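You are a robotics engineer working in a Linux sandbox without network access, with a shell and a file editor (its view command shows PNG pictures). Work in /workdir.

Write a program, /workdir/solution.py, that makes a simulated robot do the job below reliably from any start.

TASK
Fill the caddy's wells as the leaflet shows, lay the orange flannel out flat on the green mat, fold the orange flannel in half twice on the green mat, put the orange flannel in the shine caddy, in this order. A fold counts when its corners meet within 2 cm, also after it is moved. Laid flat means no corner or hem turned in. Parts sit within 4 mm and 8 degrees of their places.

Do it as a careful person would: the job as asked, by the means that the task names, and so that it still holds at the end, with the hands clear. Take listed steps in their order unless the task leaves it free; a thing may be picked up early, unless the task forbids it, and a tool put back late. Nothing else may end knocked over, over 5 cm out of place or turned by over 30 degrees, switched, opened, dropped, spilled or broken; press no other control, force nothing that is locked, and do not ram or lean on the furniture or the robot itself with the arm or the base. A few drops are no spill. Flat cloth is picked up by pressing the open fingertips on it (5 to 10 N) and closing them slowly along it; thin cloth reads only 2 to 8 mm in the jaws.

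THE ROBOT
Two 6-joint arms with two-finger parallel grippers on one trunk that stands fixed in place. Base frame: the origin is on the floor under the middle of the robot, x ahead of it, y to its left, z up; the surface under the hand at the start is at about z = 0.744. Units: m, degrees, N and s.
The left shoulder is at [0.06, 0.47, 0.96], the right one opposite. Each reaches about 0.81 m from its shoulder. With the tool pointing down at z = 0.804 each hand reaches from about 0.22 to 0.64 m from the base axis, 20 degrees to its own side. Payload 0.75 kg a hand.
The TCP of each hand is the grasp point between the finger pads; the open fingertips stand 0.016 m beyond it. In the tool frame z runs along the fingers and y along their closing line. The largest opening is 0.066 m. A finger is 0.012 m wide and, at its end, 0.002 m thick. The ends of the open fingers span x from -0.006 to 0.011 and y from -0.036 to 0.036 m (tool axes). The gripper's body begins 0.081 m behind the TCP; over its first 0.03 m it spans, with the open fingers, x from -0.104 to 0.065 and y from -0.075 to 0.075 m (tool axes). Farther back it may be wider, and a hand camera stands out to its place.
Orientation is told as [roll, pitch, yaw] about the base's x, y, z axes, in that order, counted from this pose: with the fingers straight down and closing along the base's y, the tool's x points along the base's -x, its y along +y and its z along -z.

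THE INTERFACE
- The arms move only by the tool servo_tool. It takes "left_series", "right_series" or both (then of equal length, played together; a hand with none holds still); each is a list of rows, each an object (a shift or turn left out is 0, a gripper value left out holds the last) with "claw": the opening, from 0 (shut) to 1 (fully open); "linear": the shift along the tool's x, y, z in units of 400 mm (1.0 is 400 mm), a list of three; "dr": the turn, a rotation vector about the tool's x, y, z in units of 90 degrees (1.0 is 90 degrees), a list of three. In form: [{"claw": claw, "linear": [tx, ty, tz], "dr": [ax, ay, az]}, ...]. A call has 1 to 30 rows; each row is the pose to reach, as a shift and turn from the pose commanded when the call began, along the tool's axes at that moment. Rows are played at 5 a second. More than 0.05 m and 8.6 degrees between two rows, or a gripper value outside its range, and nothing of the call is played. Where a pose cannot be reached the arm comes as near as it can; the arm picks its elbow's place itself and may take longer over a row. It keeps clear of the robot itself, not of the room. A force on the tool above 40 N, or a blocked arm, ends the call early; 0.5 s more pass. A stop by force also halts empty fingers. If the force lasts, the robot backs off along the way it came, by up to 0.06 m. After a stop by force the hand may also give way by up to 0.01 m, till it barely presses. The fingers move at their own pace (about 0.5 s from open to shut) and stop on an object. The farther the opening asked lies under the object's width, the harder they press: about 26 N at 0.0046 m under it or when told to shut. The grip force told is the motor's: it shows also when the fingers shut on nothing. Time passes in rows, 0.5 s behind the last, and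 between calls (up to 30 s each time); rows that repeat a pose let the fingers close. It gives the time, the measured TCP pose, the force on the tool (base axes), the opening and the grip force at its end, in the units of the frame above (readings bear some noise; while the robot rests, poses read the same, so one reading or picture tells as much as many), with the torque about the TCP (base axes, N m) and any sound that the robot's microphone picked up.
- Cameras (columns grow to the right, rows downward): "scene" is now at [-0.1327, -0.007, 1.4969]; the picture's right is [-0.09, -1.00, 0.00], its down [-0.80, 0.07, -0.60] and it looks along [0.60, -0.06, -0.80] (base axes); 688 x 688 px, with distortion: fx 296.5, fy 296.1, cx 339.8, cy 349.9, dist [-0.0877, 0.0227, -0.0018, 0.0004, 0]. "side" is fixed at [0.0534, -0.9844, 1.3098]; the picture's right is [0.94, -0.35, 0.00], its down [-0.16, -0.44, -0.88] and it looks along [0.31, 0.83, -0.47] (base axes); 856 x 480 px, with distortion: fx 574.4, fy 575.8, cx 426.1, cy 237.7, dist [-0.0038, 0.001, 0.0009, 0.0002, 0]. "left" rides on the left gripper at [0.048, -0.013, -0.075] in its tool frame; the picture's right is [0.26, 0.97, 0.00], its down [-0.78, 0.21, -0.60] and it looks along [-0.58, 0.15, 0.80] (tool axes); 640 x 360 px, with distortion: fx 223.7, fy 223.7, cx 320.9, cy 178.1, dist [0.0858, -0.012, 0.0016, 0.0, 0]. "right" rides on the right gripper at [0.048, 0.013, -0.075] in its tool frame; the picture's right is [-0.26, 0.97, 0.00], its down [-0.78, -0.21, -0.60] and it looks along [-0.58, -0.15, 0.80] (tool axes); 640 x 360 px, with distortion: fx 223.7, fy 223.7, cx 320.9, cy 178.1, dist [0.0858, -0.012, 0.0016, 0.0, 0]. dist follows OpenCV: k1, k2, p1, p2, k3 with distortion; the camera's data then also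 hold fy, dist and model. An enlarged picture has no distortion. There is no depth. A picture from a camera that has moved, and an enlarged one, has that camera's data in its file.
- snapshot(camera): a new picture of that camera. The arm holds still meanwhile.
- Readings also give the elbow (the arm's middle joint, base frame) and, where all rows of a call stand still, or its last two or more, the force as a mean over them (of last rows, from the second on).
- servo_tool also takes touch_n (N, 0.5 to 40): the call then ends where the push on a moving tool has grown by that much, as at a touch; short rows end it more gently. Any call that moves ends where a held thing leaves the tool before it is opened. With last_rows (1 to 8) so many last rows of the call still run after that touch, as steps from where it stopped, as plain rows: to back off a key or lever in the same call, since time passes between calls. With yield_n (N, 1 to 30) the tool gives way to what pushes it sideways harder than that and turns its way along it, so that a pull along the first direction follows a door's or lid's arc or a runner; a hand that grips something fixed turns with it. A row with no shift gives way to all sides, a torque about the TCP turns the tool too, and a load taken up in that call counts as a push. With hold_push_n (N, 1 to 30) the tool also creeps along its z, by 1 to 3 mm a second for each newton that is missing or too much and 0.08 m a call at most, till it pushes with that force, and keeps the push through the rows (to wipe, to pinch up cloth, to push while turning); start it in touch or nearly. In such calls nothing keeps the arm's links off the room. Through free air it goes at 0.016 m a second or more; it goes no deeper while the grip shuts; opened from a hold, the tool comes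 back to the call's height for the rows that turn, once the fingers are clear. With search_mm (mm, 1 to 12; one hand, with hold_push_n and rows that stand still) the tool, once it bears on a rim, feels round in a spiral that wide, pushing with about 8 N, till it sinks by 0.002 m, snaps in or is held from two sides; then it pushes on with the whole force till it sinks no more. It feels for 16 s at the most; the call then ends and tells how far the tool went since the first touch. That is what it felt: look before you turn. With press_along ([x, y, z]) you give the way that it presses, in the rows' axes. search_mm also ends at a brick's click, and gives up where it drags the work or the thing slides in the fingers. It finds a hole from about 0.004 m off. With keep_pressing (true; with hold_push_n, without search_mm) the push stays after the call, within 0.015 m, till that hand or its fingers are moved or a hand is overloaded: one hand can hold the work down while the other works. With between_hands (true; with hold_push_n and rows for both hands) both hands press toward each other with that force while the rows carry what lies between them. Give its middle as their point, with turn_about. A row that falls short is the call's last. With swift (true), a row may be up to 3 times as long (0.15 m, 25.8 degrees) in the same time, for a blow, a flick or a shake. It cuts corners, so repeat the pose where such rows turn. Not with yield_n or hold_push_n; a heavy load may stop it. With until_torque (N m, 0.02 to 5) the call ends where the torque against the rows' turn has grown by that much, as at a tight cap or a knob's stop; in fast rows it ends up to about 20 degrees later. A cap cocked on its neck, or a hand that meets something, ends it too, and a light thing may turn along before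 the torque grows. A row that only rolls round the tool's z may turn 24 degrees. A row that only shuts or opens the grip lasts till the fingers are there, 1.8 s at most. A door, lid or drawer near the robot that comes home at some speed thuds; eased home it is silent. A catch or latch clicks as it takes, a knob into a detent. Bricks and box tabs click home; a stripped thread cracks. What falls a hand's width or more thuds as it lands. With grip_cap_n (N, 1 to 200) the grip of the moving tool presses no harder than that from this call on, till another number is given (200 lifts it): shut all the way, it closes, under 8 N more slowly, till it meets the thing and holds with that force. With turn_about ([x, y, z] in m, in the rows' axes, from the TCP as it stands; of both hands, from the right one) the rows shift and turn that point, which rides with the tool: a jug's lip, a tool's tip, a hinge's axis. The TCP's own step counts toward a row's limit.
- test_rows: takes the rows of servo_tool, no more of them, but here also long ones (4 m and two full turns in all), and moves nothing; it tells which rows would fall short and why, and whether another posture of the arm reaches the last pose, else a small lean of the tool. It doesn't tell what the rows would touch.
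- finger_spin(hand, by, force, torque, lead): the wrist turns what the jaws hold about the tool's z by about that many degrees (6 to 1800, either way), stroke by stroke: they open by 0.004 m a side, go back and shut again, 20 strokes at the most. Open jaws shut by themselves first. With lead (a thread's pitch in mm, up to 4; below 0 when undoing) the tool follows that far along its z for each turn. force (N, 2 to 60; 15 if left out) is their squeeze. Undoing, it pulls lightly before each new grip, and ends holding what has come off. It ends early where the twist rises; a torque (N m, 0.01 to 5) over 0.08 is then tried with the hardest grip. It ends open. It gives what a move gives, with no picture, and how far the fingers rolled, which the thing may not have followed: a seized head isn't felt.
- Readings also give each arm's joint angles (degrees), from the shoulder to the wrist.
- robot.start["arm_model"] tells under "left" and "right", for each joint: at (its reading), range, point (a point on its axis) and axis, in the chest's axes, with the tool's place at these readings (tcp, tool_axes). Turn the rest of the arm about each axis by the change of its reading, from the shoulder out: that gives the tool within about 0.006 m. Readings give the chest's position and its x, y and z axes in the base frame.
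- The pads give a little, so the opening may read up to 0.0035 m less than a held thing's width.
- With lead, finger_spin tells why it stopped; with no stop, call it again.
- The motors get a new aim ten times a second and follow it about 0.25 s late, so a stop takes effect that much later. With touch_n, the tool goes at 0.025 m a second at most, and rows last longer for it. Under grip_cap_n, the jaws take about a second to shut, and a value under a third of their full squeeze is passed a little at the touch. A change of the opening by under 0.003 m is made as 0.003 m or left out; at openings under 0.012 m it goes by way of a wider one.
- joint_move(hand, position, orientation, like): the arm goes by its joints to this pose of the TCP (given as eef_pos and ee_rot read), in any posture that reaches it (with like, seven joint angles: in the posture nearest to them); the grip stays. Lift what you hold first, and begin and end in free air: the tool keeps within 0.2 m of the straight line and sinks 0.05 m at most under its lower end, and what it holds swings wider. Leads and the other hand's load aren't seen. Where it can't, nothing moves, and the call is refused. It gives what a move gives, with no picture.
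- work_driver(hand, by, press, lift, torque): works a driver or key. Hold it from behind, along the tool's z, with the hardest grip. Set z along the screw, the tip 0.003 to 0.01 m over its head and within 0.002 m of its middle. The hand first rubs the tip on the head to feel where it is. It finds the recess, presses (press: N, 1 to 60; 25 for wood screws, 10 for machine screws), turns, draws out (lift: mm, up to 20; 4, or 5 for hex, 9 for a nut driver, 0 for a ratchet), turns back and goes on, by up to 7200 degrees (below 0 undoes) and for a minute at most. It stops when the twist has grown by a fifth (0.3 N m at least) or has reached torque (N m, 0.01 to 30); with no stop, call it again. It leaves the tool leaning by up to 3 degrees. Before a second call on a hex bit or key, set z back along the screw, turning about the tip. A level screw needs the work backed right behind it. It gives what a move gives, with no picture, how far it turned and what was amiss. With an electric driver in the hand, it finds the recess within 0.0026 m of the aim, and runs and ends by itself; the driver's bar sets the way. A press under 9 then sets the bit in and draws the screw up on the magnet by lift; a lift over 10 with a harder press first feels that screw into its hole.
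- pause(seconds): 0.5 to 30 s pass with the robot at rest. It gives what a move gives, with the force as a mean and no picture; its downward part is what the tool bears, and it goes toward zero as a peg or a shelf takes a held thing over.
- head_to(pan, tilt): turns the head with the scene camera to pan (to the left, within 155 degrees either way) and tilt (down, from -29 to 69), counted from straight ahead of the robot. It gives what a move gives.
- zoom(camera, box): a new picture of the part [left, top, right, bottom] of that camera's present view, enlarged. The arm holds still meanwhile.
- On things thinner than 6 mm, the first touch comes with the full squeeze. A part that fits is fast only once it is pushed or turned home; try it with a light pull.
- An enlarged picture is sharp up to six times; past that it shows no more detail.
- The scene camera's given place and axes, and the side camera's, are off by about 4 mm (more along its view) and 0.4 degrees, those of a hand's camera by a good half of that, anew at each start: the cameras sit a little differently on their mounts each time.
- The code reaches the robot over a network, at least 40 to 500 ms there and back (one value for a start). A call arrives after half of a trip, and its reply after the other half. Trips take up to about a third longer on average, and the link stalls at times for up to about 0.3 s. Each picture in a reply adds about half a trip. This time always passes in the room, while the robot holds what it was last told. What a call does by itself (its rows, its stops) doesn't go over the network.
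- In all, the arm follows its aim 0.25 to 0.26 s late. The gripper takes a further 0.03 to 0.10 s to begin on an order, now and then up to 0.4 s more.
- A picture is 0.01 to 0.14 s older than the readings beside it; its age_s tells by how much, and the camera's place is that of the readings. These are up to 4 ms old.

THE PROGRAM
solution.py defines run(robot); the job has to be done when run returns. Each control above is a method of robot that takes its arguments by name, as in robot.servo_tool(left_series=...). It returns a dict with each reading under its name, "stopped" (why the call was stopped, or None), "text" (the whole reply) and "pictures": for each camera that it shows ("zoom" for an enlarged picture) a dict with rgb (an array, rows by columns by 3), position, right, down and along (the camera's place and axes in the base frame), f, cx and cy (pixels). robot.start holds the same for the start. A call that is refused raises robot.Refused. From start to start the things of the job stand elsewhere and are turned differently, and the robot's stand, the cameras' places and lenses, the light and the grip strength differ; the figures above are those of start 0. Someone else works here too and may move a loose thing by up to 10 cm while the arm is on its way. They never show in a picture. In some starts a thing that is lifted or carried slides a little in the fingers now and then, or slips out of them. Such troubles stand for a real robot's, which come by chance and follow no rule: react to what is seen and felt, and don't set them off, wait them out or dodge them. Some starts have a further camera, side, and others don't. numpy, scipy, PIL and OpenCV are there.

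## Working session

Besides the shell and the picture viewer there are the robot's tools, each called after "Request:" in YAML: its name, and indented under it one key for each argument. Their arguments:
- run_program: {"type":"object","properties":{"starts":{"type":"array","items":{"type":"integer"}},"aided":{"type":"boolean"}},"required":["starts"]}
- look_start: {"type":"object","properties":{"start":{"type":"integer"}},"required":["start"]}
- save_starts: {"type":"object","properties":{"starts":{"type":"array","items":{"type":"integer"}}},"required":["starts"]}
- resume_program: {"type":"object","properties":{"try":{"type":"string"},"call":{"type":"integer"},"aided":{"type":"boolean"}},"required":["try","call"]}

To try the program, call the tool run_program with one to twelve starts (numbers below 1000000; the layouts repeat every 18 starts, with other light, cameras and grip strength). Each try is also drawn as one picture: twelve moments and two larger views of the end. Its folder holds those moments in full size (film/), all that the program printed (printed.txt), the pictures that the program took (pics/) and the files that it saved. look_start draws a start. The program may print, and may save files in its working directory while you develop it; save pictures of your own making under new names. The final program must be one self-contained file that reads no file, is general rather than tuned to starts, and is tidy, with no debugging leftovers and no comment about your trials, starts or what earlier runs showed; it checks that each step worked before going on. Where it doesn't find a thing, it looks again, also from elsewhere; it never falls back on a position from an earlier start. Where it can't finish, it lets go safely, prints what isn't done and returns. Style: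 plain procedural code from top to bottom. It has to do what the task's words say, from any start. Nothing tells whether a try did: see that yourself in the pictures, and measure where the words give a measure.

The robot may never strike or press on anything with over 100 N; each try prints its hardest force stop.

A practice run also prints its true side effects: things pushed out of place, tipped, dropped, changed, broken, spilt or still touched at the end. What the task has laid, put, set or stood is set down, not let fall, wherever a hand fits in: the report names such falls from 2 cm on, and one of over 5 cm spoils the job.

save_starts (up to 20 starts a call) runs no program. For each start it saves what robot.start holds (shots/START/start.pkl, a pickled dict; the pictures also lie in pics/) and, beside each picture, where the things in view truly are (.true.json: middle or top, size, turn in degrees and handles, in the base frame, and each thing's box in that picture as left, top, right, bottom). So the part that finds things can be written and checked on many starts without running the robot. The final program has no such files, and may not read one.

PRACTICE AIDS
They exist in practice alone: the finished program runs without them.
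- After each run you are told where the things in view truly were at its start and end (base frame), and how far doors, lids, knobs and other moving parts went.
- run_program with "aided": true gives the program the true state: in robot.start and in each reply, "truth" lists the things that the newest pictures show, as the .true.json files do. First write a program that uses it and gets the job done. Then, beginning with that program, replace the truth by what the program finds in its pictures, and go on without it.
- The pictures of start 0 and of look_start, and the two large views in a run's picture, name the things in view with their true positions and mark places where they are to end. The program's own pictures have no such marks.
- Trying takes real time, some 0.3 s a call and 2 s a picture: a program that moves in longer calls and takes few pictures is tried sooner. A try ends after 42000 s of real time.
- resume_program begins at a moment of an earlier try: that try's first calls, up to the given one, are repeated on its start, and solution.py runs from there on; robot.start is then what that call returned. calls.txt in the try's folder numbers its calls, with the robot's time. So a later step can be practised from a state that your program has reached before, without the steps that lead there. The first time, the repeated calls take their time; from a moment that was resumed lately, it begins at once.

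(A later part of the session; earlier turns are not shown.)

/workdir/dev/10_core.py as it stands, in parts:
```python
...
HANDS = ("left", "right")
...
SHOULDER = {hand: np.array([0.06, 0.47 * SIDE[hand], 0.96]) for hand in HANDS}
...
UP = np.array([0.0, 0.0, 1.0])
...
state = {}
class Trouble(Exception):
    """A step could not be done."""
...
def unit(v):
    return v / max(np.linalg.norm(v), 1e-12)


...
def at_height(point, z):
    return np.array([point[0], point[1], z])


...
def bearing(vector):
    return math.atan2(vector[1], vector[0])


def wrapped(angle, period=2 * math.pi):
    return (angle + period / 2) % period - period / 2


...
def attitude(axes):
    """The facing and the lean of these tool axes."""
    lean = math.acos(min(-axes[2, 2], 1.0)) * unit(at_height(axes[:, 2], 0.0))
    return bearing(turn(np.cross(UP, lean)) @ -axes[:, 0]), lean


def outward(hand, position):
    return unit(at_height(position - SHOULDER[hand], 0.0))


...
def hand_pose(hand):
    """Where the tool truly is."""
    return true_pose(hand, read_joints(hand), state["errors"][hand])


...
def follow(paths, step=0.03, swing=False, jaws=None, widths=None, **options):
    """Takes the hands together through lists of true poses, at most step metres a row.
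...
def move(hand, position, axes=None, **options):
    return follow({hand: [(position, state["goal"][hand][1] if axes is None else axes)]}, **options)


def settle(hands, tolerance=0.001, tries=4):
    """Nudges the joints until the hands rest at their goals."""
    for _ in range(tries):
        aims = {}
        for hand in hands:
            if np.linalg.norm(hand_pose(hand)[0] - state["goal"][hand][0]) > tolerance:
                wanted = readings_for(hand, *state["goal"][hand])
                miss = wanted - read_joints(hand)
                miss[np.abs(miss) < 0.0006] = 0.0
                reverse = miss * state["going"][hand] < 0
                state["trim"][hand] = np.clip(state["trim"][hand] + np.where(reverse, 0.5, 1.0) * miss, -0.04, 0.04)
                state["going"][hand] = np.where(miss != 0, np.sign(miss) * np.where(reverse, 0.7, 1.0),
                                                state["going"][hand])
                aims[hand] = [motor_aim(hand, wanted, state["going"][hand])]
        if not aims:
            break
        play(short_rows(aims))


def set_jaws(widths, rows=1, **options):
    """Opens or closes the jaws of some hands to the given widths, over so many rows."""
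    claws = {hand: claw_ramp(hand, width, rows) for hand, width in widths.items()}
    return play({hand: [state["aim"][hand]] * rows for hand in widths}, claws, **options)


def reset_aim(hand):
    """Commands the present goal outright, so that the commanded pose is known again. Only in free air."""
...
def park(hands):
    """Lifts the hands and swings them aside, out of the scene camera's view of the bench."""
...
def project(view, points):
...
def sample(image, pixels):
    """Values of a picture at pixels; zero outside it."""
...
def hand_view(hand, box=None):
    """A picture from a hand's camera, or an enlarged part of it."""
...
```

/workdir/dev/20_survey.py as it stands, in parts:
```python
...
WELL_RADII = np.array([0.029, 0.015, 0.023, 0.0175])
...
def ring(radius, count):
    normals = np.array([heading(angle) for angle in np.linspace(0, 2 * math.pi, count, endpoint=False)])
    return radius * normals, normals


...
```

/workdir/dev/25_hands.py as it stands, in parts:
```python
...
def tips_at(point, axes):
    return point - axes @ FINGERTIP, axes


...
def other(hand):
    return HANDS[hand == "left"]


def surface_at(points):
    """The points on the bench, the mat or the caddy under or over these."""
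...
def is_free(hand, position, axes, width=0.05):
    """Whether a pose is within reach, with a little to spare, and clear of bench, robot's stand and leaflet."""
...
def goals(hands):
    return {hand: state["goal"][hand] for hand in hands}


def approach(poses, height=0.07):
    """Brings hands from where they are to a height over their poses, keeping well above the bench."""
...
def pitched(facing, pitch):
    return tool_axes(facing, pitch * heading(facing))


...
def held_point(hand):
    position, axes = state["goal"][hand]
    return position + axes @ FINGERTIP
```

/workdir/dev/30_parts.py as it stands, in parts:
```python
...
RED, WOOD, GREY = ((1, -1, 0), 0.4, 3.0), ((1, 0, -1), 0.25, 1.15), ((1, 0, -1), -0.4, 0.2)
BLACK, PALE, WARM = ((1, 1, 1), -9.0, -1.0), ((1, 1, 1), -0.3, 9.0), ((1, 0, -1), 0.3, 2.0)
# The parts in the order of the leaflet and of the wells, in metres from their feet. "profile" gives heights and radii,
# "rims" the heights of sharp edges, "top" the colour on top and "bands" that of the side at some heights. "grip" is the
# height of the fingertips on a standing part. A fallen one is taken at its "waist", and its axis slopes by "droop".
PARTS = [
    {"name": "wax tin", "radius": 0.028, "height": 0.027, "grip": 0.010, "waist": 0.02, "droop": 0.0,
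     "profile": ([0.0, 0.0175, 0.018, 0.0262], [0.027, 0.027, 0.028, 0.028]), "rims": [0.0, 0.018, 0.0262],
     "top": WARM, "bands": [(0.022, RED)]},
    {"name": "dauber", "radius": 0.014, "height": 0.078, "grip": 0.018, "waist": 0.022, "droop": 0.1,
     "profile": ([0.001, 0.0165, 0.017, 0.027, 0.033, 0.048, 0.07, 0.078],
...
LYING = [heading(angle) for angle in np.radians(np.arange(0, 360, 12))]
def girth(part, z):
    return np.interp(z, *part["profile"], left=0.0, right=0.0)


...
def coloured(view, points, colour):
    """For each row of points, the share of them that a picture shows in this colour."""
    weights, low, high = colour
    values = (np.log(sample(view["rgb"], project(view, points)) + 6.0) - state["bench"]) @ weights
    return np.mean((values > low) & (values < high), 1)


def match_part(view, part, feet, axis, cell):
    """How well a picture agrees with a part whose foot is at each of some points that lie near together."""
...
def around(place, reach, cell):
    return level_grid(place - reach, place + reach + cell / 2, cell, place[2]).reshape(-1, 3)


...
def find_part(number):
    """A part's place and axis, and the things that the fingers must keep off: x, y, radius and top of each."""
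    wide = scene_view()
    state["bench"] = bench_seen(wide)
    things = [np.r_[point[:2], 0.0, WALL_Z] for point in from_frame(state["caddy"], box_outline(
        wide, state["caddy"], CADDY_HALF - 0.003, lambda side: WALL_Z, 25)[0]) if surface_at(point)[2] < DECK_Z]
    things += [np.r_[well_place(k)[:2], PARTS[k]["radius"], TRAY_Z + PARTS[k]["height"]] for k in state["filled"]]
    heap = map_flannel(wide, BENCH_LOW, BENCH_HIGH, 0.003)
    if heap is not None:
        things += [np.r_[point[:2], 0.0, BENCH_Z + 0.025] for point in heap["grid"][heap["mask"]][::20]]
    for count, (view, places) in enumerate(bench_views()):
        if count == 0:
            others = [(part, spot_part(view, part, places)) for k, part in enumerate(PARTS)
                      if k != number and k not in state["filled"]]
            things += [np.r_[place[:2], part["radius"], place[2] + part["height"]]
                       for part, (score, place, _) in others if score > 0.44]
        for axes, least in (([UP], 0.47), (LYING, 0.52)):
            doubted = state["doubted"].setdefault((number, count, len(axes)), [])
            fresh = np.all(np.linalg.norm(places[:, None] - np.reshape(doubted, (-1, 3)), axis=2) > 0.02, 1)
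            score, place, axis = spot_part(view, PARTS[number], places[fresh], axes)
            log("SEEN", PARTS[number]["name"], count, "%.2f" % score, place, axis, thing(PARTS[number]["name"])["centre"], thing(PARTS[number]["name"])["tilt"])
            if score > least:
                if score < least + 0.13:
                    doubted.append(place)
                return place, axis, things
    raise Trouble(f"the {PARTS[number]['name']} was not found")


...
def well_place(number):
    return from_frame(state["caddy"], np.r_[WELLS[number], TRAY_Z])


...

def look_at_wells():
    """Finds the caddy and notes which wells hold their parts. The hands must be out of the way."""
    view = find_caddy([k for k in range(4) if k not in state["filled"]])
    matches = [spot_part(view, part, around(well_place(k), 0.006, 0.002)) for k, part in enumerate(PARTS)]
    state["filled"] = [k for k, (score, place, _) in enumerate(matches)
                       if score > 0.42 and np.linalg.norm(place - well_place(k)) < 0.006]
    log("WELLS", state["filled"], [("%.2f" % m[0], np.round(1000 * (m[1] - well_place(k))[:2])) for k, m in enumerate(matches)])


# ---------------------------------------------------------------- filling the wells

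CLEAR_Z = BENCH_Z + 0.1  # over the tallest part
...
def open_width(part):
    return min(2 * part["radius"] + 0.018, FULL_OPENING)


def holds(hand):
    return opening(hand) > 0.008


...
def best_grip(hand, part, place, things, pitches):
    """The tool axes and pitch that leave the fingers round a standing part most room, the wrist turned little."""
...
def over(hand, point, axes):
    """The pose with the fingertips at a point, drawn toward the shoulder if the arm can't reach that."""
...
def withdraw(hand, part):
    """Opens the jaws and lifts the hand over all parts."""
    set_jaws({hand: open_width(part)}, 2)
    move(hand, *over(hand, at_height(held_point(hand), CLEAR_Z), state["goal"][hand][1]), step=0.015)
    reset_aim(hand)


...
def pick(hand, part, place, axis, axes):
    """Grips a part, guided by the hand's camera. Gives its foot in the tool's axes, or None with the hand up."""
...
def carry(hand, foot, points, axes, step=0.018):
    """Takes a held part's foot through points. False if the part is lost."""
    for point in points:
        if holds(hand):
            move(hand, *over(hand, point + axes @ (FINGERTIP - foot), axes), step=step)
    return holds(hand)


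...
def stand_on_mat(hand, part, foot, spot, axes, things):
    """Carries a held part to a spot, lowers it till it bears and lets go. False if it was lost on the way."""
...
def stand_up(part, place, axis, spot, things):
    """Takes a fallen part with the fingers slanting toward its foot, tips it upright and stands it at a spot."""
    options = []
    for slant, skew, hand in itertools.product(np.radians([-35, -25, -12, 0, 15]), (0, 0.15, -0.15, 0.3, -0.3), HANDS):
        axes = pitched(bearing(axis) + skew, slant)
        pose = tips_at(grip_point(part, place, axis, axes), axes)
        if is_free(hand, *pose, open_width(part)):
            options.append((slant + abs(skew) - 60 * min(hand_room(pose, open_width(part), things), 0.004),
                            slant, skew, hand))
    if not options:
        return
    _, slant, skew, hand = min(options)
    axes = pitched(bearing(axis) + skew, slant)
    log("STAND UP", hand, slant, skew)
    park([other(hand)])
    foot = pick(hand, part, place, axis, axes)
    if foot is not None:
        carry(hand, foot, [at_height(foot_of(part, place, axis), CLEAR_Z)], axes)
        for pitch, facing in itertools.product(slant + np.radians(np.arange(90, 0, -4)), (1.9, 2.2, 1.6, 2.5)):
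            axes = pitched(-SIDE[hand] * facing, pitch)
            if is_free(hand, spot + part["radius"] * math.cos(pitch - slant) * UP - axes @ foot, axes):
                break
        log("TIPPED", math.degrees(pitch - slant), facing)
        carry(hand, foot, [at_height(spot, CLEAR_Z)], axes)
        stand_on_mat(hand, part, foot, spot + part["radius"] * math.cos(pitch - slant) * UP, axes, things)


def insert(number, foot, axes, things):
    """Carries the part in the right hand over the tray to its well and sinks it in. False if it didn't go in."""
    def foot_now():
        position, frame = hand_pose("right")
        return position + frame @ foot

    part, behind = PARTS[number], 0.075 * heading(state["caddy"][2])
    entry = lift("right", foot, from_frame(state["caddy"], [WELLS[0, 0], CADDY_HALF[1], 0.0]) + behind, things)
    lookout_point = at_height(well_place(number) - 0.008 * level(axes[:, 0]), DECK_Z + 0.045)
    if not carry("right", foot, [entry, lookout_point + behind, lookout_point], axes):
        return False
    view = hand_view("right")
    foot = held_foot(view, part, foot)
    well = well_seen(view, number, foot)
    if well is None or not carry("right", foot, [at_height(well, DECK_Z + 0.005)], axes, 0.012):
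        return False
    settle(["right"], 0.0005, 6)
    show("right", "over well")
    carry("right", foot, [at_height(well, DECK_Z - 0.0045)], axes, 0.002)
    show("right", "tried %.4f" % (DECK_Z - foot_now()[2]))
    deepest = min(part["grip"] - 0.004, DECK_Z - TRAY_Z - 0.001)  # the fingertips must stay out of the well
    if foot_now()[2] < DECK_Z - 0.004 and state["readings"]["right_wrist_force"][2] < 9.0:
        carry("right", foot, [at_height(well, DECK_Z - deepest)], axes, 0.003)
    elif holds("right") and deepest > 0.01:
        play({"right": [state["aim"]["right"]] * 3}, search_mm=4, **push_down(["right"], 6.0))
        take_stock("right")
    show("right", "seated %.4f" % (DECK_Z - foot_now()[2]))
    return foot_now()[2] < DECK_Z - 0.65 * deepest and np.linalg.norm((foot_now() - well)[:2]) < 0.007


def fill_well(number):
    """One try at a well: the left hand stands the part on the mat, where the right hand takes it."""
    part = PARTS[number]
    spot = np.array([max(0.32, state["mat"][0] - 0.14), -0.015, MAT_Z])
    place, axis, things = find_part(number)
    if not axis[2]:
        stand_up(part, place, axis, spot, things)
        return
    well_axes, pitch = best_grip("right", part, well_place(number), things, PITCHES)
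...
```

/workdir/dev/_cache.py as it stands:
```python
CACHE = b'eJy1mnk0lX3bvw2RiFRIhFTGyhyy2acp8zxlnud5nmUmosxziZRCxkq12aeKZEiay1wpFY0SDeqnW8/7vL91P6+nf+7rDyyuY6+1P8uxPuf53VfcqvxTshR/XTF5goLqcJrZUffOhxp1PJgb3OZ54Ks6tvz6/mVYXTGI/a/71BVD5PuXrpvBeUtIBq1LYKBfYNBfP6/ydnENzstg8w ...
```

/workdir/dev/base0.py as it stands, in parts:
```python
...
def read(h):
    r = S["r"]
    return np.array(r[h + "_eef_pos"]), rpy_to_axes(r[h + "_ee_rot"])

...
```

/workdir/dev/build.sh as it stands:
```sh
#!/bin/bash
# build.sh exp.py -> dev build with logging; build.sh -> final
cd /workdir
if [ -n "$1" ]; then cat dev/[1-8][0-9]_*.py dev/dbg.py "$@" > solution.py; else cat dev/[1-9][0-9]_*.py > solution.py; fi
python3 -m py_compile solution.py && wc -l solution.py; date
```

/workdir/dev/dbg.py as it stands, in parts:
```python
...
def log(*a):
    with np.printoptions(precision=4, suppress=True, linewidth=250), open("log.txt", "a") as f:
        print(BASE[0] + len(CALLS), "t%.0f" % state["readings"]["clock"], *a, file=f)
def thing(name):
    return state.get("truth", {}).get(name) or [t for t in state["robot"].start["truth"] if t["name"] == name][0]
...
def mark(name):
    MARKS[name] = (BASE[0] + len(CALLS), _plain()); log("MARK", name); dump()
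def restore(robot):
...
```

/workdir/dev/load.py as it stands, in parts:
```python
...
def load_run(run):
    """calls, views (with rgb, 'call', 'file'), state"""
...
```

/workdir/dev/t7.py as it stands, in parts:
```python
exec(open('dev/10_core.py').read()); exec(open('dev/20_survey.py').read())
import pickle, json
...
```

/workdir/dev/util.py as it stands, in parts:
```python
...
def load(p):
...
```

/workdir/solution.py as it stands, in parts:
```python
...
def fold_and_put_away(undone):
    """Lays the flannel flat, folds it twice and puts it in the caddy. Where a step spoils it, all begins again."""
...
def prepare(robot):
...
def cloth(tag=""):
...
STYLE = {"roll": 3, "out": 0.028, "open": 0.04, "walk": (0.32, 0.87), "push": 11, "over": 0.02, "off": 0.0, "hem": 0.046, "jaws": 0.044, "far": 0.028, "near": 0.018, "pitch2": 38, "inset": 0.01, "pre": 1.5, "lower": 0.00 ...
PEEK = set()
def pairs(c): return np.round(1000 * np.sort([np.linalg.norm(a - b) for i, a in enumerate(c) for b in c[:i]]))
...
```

```bash
cd /workdir && cp dev/30_parts.py dev/old_parts3.py && python3 - <<'E'
s=open('dev/10_core.py').read()
s=s.replace('''def settle(hands, tolerance=0.001, tries=4):
    """Nudges the joints until the hands rest at their goals."""''','''def settle(hands, tolerance=0.001, tries=4):
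    """Nudges the joints until the hands rest at their goals, within a tolerance or one for each axis."""''')
s=s.replace("if np.linalg.norm(hand_pose(hand)[0] - state[\"goal\"][hand][0]) > tolerance:","if np.linalg.norm((hand_pose(hand)[0] - state[\"goal\"][hand][0]) / tolerance) > 1:")
open('dev/10_core.py','w').write(s)

s=open('dev/30_parts.py').read()
s=s.replace('''BLACK, PALE, WARM = ((1, 1, 1), -9.0, -1.0), ((1, 1, 1), -0.3, 9.0), ((1, 0, -1), 0.3, 2.0)
''','''BLACK, PALE, WARM = ((1, 1, 1), -9.0, -1.0), ((1, 1, 1), -0.3, 9.0), ((1, 0, -1), 0.3, 2.0)
GREEN = ((-1, 1, 0), 0.2, 3.0)
''')
s=s.replace('''            fresh = np.all(np.linalg.norm(places[:, None] - np.reshape(doubted, (-1, 3)), axis=2) > 0.02, 1)
''','''            shunned = np.reshape(doubted + state["out of reach"], (-1, 3))
            fresh = np.all(np.linalg.norm(places[:, None] - shunned, axis=2) > 0.02, 1)
''')
s=s.replace('''def look_at_wells():
    """Finds the caddy and notes which wells hold their parts. The hands must be out of the way."""
''','''def leaning_top(views, number):
    """The top of a part that leans in its well, as some pictures show it, or None."""
    part, well, matches = PARTS[number], well_place(number), []
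    feet = np.concatenate([around(well + z * UP, 0.004, 0.002) for z in (0.002, 0.005, 0.008, 0.011)])
    if coloured(views[0], [well + 0.007 * UP + ring(0.3 * WELL_RADII[number], 12)[0]], GREEN)[0] > 0.5:
        return None
    for axis in (unit(UP + slope * way) for slope in np.arange(0.1, 0.9, 0.06) for way in LYING):
        scores = np.mean([match_part(view, part, feet, axis, 0.002) for view in views], 0)
        matches.append((scores.max(), feet[scores.argmax()] + part["height"] * axis))
    score, top = max(matches, key=lambda match: match[0])
    log("LEANING %.2f" % score, top - well, thing(part["name"])["tilt"])
    return top if score > 0.45 - 0.1 * (len(views) - 1) else None


def look_at_wells():
    """Finds the caddy and notes which wells hold their parts. The hands must be out of the way. Gives the picture."""
''')
s=s.replace('''for k, m in enumerate(matches)])

''','''for k, m in enumerate(matches)])
    return view

''')
s=s.replace('''    if not options:
        return
    _, slant''','''    if not options:
        state["out of reach"].append(place)
        return
    _, slant''')
s=s.replace('''    settle(["right"], 0.0005, 6)''','''    settle(["right"], (0.0007, 0.0007, 0.0025), 12)''')
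a=s.index("def fill_well(number):")
s=s[:a]+'''def straighten(number, view):
    """Brings the top of a part that leans in its well over that well, between loose jaws. False if none leans there."""
    part, well, top = PARTS[number], well_place(number), leaning_top([view], number)
    if top is None:
        return False
    end, natural = well + max(part["height"] - 0.016, 0.015) * UP, bearing(outward("right", well))
    options = [pitched(bearing(top - well) + side * angle, pitch) for angle in np.radians([90, 70, 110, 50])
               for pitch in PITCHES for side in (1, -1) if abs(wrapped(bearing(top - well) + side * angle - natural)) < 2.1]
    axes = next((axes for axes in options if all(is_free("right", *tips_at(point, axes)) for point in (top, end))), None)
    if axes is None:
        return False
    set_jaws({"right": open_width(part)})
    approach({"right": over("right", at_height(top, CLEAR_Z + 0.01), axes)}, 0.0)
    top = leaning_top([view, hand_view("right")], number)
    if top is not None:
        start = at_height(top + 0.008 * unit(well - top), max(top[2] - 0.016, end[2]))
        follow({"right": [tips_at(start + height * UP, axes) for height in (0.025, 0.0)]}, step=0.008)
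        set_jaws({"right": 2 * girth(part, part["height"] - 0.008) + 0.003}, 3)
        move("right", *tips_at(end, axes), step=0.003)
        settle(["right"], 0.001, 3)
        set_jaws({"right": 0.0}, 3)
    withdraw("right", part)
    return True


def free_spot(things):
    """A place on the mat or beside it where both hands reach, as far as need be from other things."""
    x, y, radius, _ = np.transpose(things)
    spots = [np.array([max(0.32, state["mat"][0] - 0.14) + ahead, -0.015 + aside, 0.0])
             for ahead in (0.0, 0.05, 0.1) for aside in (0.0, 0.02, -0.03)]
    return surface_at(max(spots, key=lambda spot: (np.hypot(x - spot[0], y - spot[1]) - radius).min(initial=0.05)))


def hand_over(part, place, spot, things):
    """The nearer hand stands a part at a spot. False if it did not get there."""
    hand = min(HANDS, key=lambda hand: np.linalg.norm(place - SHOULDER[hand]))
    axes, pitch = best_grip(hand, part, place, things, PITCHES)
    spot_axes = None if axes is None else best_grip(hand, part, spot, things, [pitch])[0]
    if spot_axes is None:
        state["out of reach"].append(place)
        return False
    park([other(hand)])
    foot = pick(hand, part, place, UP, axes)
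    return foot is not None and stand_on_mat(hand, part, foot, spot, spot_axes, things)


def fill_well(number):
    """One try at a well: the left hand stands the part on the mat, where the right hand takes it."""
    part = PARTS[number]
    place, axis, things = find_part(number)
    spot = free_spot(things)
    if not axis[2]:
        stand_up(part, place, axis, spot, things)
        return
    well_axes, pitch = best_grip("right", part, well_place(number), things, PITCHES)
    spot_axes = None if well_axes is None else best_grip("right", part, spot, things, [pitch])[0]
    if spot_axes is None:
        raise Trouble(f"the well of the {part['name']} is out of reach")
    log("WELL GRIP", pitch, math.degrees(attitude(well_axes)[0]))
    axes = best_grip("right", part, place, things, [pitch])[0]
    if axes is None:
        if not hand_over(part, place, spot, things):
            return
        place, axes = spot, spot_axes
    park(["left"])
    foot = pick("right", part, place, UP, axes)
    if foot is None:
        return
    if not insert(number, foot, well_axes, things) and holds("right"):
        carry("right", foot, [at_height(held_point("right"), CLEAR_Z + 0.02)], well_axes)
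        reset_aim("right")
        stand_on_mat("right", part, foot, spot, spot_axes, things)
    else:
        withdraw("right", part)


def fill_wells():
    """Fills the wells in the leaflet's order, looking at all of them after each try."""
    state["filled"], state["doubted"], state["out of reach"] = [], {}, []
    for _ in range(24):
        park(HANDS)
        view = look_at_wells()
        empty = [number for number in range(4) if number not in state["filled"]]
        mark("wells%d" % _)
        if not empty:
            return
        if not straighten(empty[0], view):
            fill_well(empty[0])
    raise Trouble("the wells could not all be filled")
'''
open('dev/30_parts.py','w').write(s)
E
cat > dev/t61.py <<'E'
exec(open('dev/load.py').read())
out=[]
for run in sorted(glob.glob('runs/07[12]_*')):
    calls,views,st=load_run(run); marks=pickle.load(open(run+'/marks.pkl','rb'))
    for name,(k,s) in marks.items():
        if name.startswith('wells'):
            state.update(s); v=[v for v in views if v['call']==k][0]
            for number in [n for n in range(4) if n not in s['filled']][:1]:
                pts=well_place(number) + 0.007 * UP + ring(0.3 * WELL_RADII[number], 12)[0]
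                val=(np.log(sample(v["rgb"], project(v, pts)) + 6.0) - state["bench"]) @ [-1,1,0]
                out.append((round(float(np.median(val)),2),run[5:],name))
print(sorted(out)[:8],sorted(out)[-1],len(out))
E
python3 dev/t61.py; cat dev/resume.py; cat dev/e17.py
```

```text
[(-0.29, '072_start20', 'wells2'), (-0.27, '071_start11', 'wells7'), (0.27, '072_start1', 'wells3'), (0.28, '071_start1', 'wells3'), (0.28, '072_start19', 'wells2'), (0.28, '072_start19', 'wells3'), (0.28, '072_start22', 'wells5'), (0.28, '072_start7', 'wells4')] (0.42, '072_start14', 'wells0') 95
import sys, pickle, base64, zlib
m = pickle.load(open(sys.argv[1] + '/marks.pkl', 'rb'))[sys.argv[2]]
open('/workdir/dev/_state.py', 'w').write('\nSAVED = %r\n' % base64.b64encode(zlib.compress(pickle.dumps(m))))
print('call', m[0], 'clock', m[1]['readings']['clock'])

@guarded
def run(robot):
    prepare(robot)
    try:
        fill_wells()
    except Trouble as e:
        log("TROUBLE", e)
    mark("filled")
```

```bash
cd /workdir && sed -i 's/GREEN = ((-1, 1, 0), 0.2, 3.0)/GREEN = ((-1, 1, 0), 0.1, 3.0)/' dev/30_parts.py && cat > dev/e41.py <<'E'

@guarded
def run(robot):
    restore(robot); state["out of reach"] = []
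    for _ in range(3):
        park(HANDS)
        view = look_at_wells()
        if 1 in state["filled"] or not straighten(1, view):
            break
E
python3 dev/resume.py runs/071_start11 wells7 && dev/build.sh dev/_state.py dev/e41.py
```

```text
call 247 clock 342.6
2361 solution.py
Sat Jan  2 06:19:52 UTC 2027
```

Request:
resume_program:
  try: "071_start11"
  call: 247
  aided: true

```text
start 11: the program ran to its end; ended at 366 s after 15 calls; force stops 0; side effects: none; picture: runs/073_start11/film.png
truly, at the start (base frame, m): wax tin middle [0.306, 0.321, 0.753], turned -24.0 degrees; dauber middle [0.272, 0.21, 0.779], turned -115.0 degrees; cream jar middle [0.415, 0.285, 0.764], turned -65.0 degrees; edge dye bottle middle [0.326, 0.234, 0.777], turned -170.0 degrees; orange flannel middle [0.534, 0.423, 0.756], its own corners [[0.554, 0.404, 0.741], [0.522, 0.324, 0.761], [0.565, 0.345, 0.751], [0.458, 0.468, 0.741]], 29% lying open; green mat top [0.445, 0.015, 0.744], turned -90.0 degrees; caddy top [0.475, -0.31, 0.746], turned -90.0 degrees; steel shank middle [0.38, 0.623, 0.76], turned 0.0 degrees
truly, at the end (base frame, m): wax tin middle [0.328, -0.232, 0.759], turned -74.0 degrees; dauber middle [0.33, -0.293, 0.785], turned -29.0 degrees; cream jar middle [0.415, 0.285, 0.764], turned -65.0 degrees; edge dye bottle middle [0.326, 0.234, 0.777], turned -170.0 degrees; orange flannel middle [0.534, 0.423, 0.756], its own corners [[0.554, 0.404, 0.741], [0.522, 0.324, 0.761], [0.565, 0.345, 0.751], [0.458, 0.468, 0.741]], 29% lying open; green mat top [0.445, 0.015, 0.744], turned -90.0 degrees; caddy top [0.473, -0.313, 0.746], turned -90.0 degrees; rubber top piece middle [0.344, 0.685, 0.762], turned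 0.0 degrees; steel shank middle [0.38, 0.623, 0.76], turned 0.0 degrees; dark heel lift middle [0.344, 0.773, 0.761], turned 0.0 degrees; cork filler middle [0.447, 0.686, 0.76], turned 0.0 degrees; heel dowel middle [0.473, 0.625, 0.769], turned 0.0 degrees; dark heel lift middle [0.444, 0.773, 0.761], turned 0.0 degrees; heel dowel middle [0.518, 0.625, 0.769], turned 0.0 degrees; toe half middle [0.478, -0.748, 0.761], turned 0.0 degrees; parts board middle [0.445, 0.765, 0.756], turned -90.0 degrees
```

```bash
cd /workdir && cut -c1-200 runs/073_start11/log.txt; python3 dev/resume.py runs/072_start20 wells2 && dev/build.sh dev/_state.py dev/e41.py
```

```text
247 t343 RESTORED 343.2
249 t343 WELLS [0] [('0.87', array([-2., -1.])), ('0.21', array([-5.,  2.])), ('0.12', array([-9.,  7.])), ('0.15', array([-4.,  4.]))]
249 t343 LEANING 0.58 [0.013  0.036  0.0707] 35
252 t348 LEANING 0.54 [0.0207 0.0388 0.0683] 35
255 t356 STOPPED servo_tool stopped in row 10 (right hand): the held thing left the tool; the commanded pose is now the measured one
262 t365 WELLS [0, 1] [('0.87', array([-2., -1.])), ('0.73', array([-0.,  1.])), ('0.09', array([-8.,  6.])), ('0.17', array([-3.,  2.]))]
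call 91 clock 161.7
2361 solution.py
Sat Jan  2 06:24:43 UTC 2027
```

```bash
cd /workdir && python3 - <<'E'
s=open('dev/30_parts.py').read()
s=s.replace('''        move("right", *tips_at(end, axes), step=0.003)
        settle(["right"], 0.001, 3)
        set_jaws({"right": 0.0}, 3)
''','''        if not move("right", *tips_at(end, axes), step=0.003)["stopped"]:
            settle(["right"], 0.001, 3)
            set_jaws({"right": 0.0}, 3)
''')
open('dev/30_parts.py','w').write(s)
E
dev/build.sh dev/_state.py dev/e41.py
```

```text
2361 solution.py
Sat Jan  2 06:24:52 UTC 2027
```

Request:
resume_program:
  try: "072_start20"
  call: 91
  aided: true

```text
start 20: the program ran to its end; ended at 192 s after 18 calls; force stops 0; side effects: none; picture: runs/074_start20/film.png
truly, at the start (base frame, m): wax tin middle [0.357, 0.349, 0.753], turned 146.0 degrees; dauber middle [0.269, 0.063, 0.779], turned -17.0 degrees; cream jar middle [0.381, 0.215, 0.764], turned -94.0 degrees; edge dye bottle middle [0.36, 0.147, 0.777], turned 86.0 degrees; orange flannel middle [0.531, 0.164, 0.755], its own corners [[0.561, 0.152, 0.741], [0.532, 0.056, 0.741], [0.546, 0.065, 0.743], [0.446, 0.223, 0.741]], 37% lying open; green mat top [0.445, -0.135, 0.744], turned -90.0 degrees; caddy top [0.475, -0.46, 0.746], turned -90.0 degrees; shine caddy middle [0.435, -0.46, 0.756], turned -90.0 degrees; leaflet middle [0.737, -0.318, 0.873], turned -89.0 degrees; steel shank middle [0.38, 0.473, 0.76], turned 0.0 degrees; heel dowel middle [0.473, 0.475, 0.769], turned 0.0 degrees
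truly, at the end (base frame, m): wax tin middle [0.33, -0.379, 0.759], turned 54.0 degrees; dauber middle [0.332, -0.441, 0.785], turned -133.0 degrees; cream jar middle [0.381, 0.215, 0.764], turned -94.0 degrees; edge dye bottle middle [0.36, 0.147, 0.777], turned 86.0 degrees; orange flannel middle [0.531, 0.164, 0.755], its own corners [[0.561, 0.152, 0.741], [0.532, 0.056, 0.741], [0.546, 0.065, 0.743], [0.446, 0.223, 0.741]], 37% lying open; green mat top [0.445, -0.135, 0.744], turned -90.0 degrees; caddy top [0.475, -0.461, 0.746], turned -90.0 degrees; dark heel lift middle [0.344, 0.623, 0.761], turned 0.0 degrees; rubber top piece middle [0.344, 0.535, 0.762], turned 0.0 degrees; dark heel lift middle [0.444, 0.623, 0.761], turned 0.0 degrees; steel shank middle [0.38, 0.473, 0.76], turned 0.0 degrees; cork filler middle [0.447, 0.536, 0.76], turned 0.0 degrees; leather sole middle [0.445, 0.723, 0.768], turned 0.0 degrees; parts board middle [0.445, 0.615, 0.756], turned -90.0 degrees; heel dowel middle [0.473, 0.475, 0.769], turned 0.0 degrees; shine caddy middle [0.435, -0.461, 0.756], turned -90.0 degrees
```

```bash
cd /workdir
cat > dev/e40.py <<'E'

@guarded
def run(robot):
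    prepare(robot)
    fill_wells()
    mark("filled")
    PEEK.update(["hang"])
    STYLE["inset"] = 28 * (round(state["lens"]["f"] * 10) % 2); log("VARIANT", STYLE["inset"])
    undone = []
    fold_and_put_away(undone)
    log("PAIRS", pairs(cloth("end")))
E
python3 - <<'E'
import pickle,zlib,base64
exec(open('/workdir/dev/_cache.py').read())
print([(k,round(k[-2]*10)%2) for k in pickle.loads(zlib.decompress(base64.b64decode(CACHE)))])
E
dev/build.sh dev/_cache.py dev/e40.py; python3 -m pyflakes solution.py 2>/dev/null | head
```

```text
[((0.047, -0.012, -0.076, 305.5, 339.8), 1), ((0.048, -0.013, -0.076, 317.0, 339.8), 0), ((0.047, -0.013, -0.076, 351.3, 339.8), 1), ((0.048, -0.013, -0.076, 377.8, 339.8), 0), ((0.047, -0.013, -0.076, 341.7, 339.8), 1), ((0.048, -0.013, -0.076, 335.4, 339.8), 0), ((0.048, -0.013, -0.076, 338.3, 339.8), 1), ((0.048, -0.013, -0.076, 287.4, 339.8), 0), ((0.048, -0.012, -0.076, 372.6, 339.8), 0), ((0.048, -0.013, -0.076, 393.9, 339.8), 1), ((0.048, -0.013, -0.076, 315.4, 339.8), 0), ((0.047, -0.013, -0.076, 378.2, 339.8), 0), ((0.047, -0.012, -0.075, 383.6, 339.8), 0), ((0.048, -0.012, -0.076, 365.1, 339.8), 1), ((0.048, -0.012, -0.076, 304.7, 339.8), 1), ((0.047, -0.012, -0.075, 321.7, 339.8), 1), ((0.047, -0.012, -0.076, 377.3, 339.8), 1)]
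2363 solution.py
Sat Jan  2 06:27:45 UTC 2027
```

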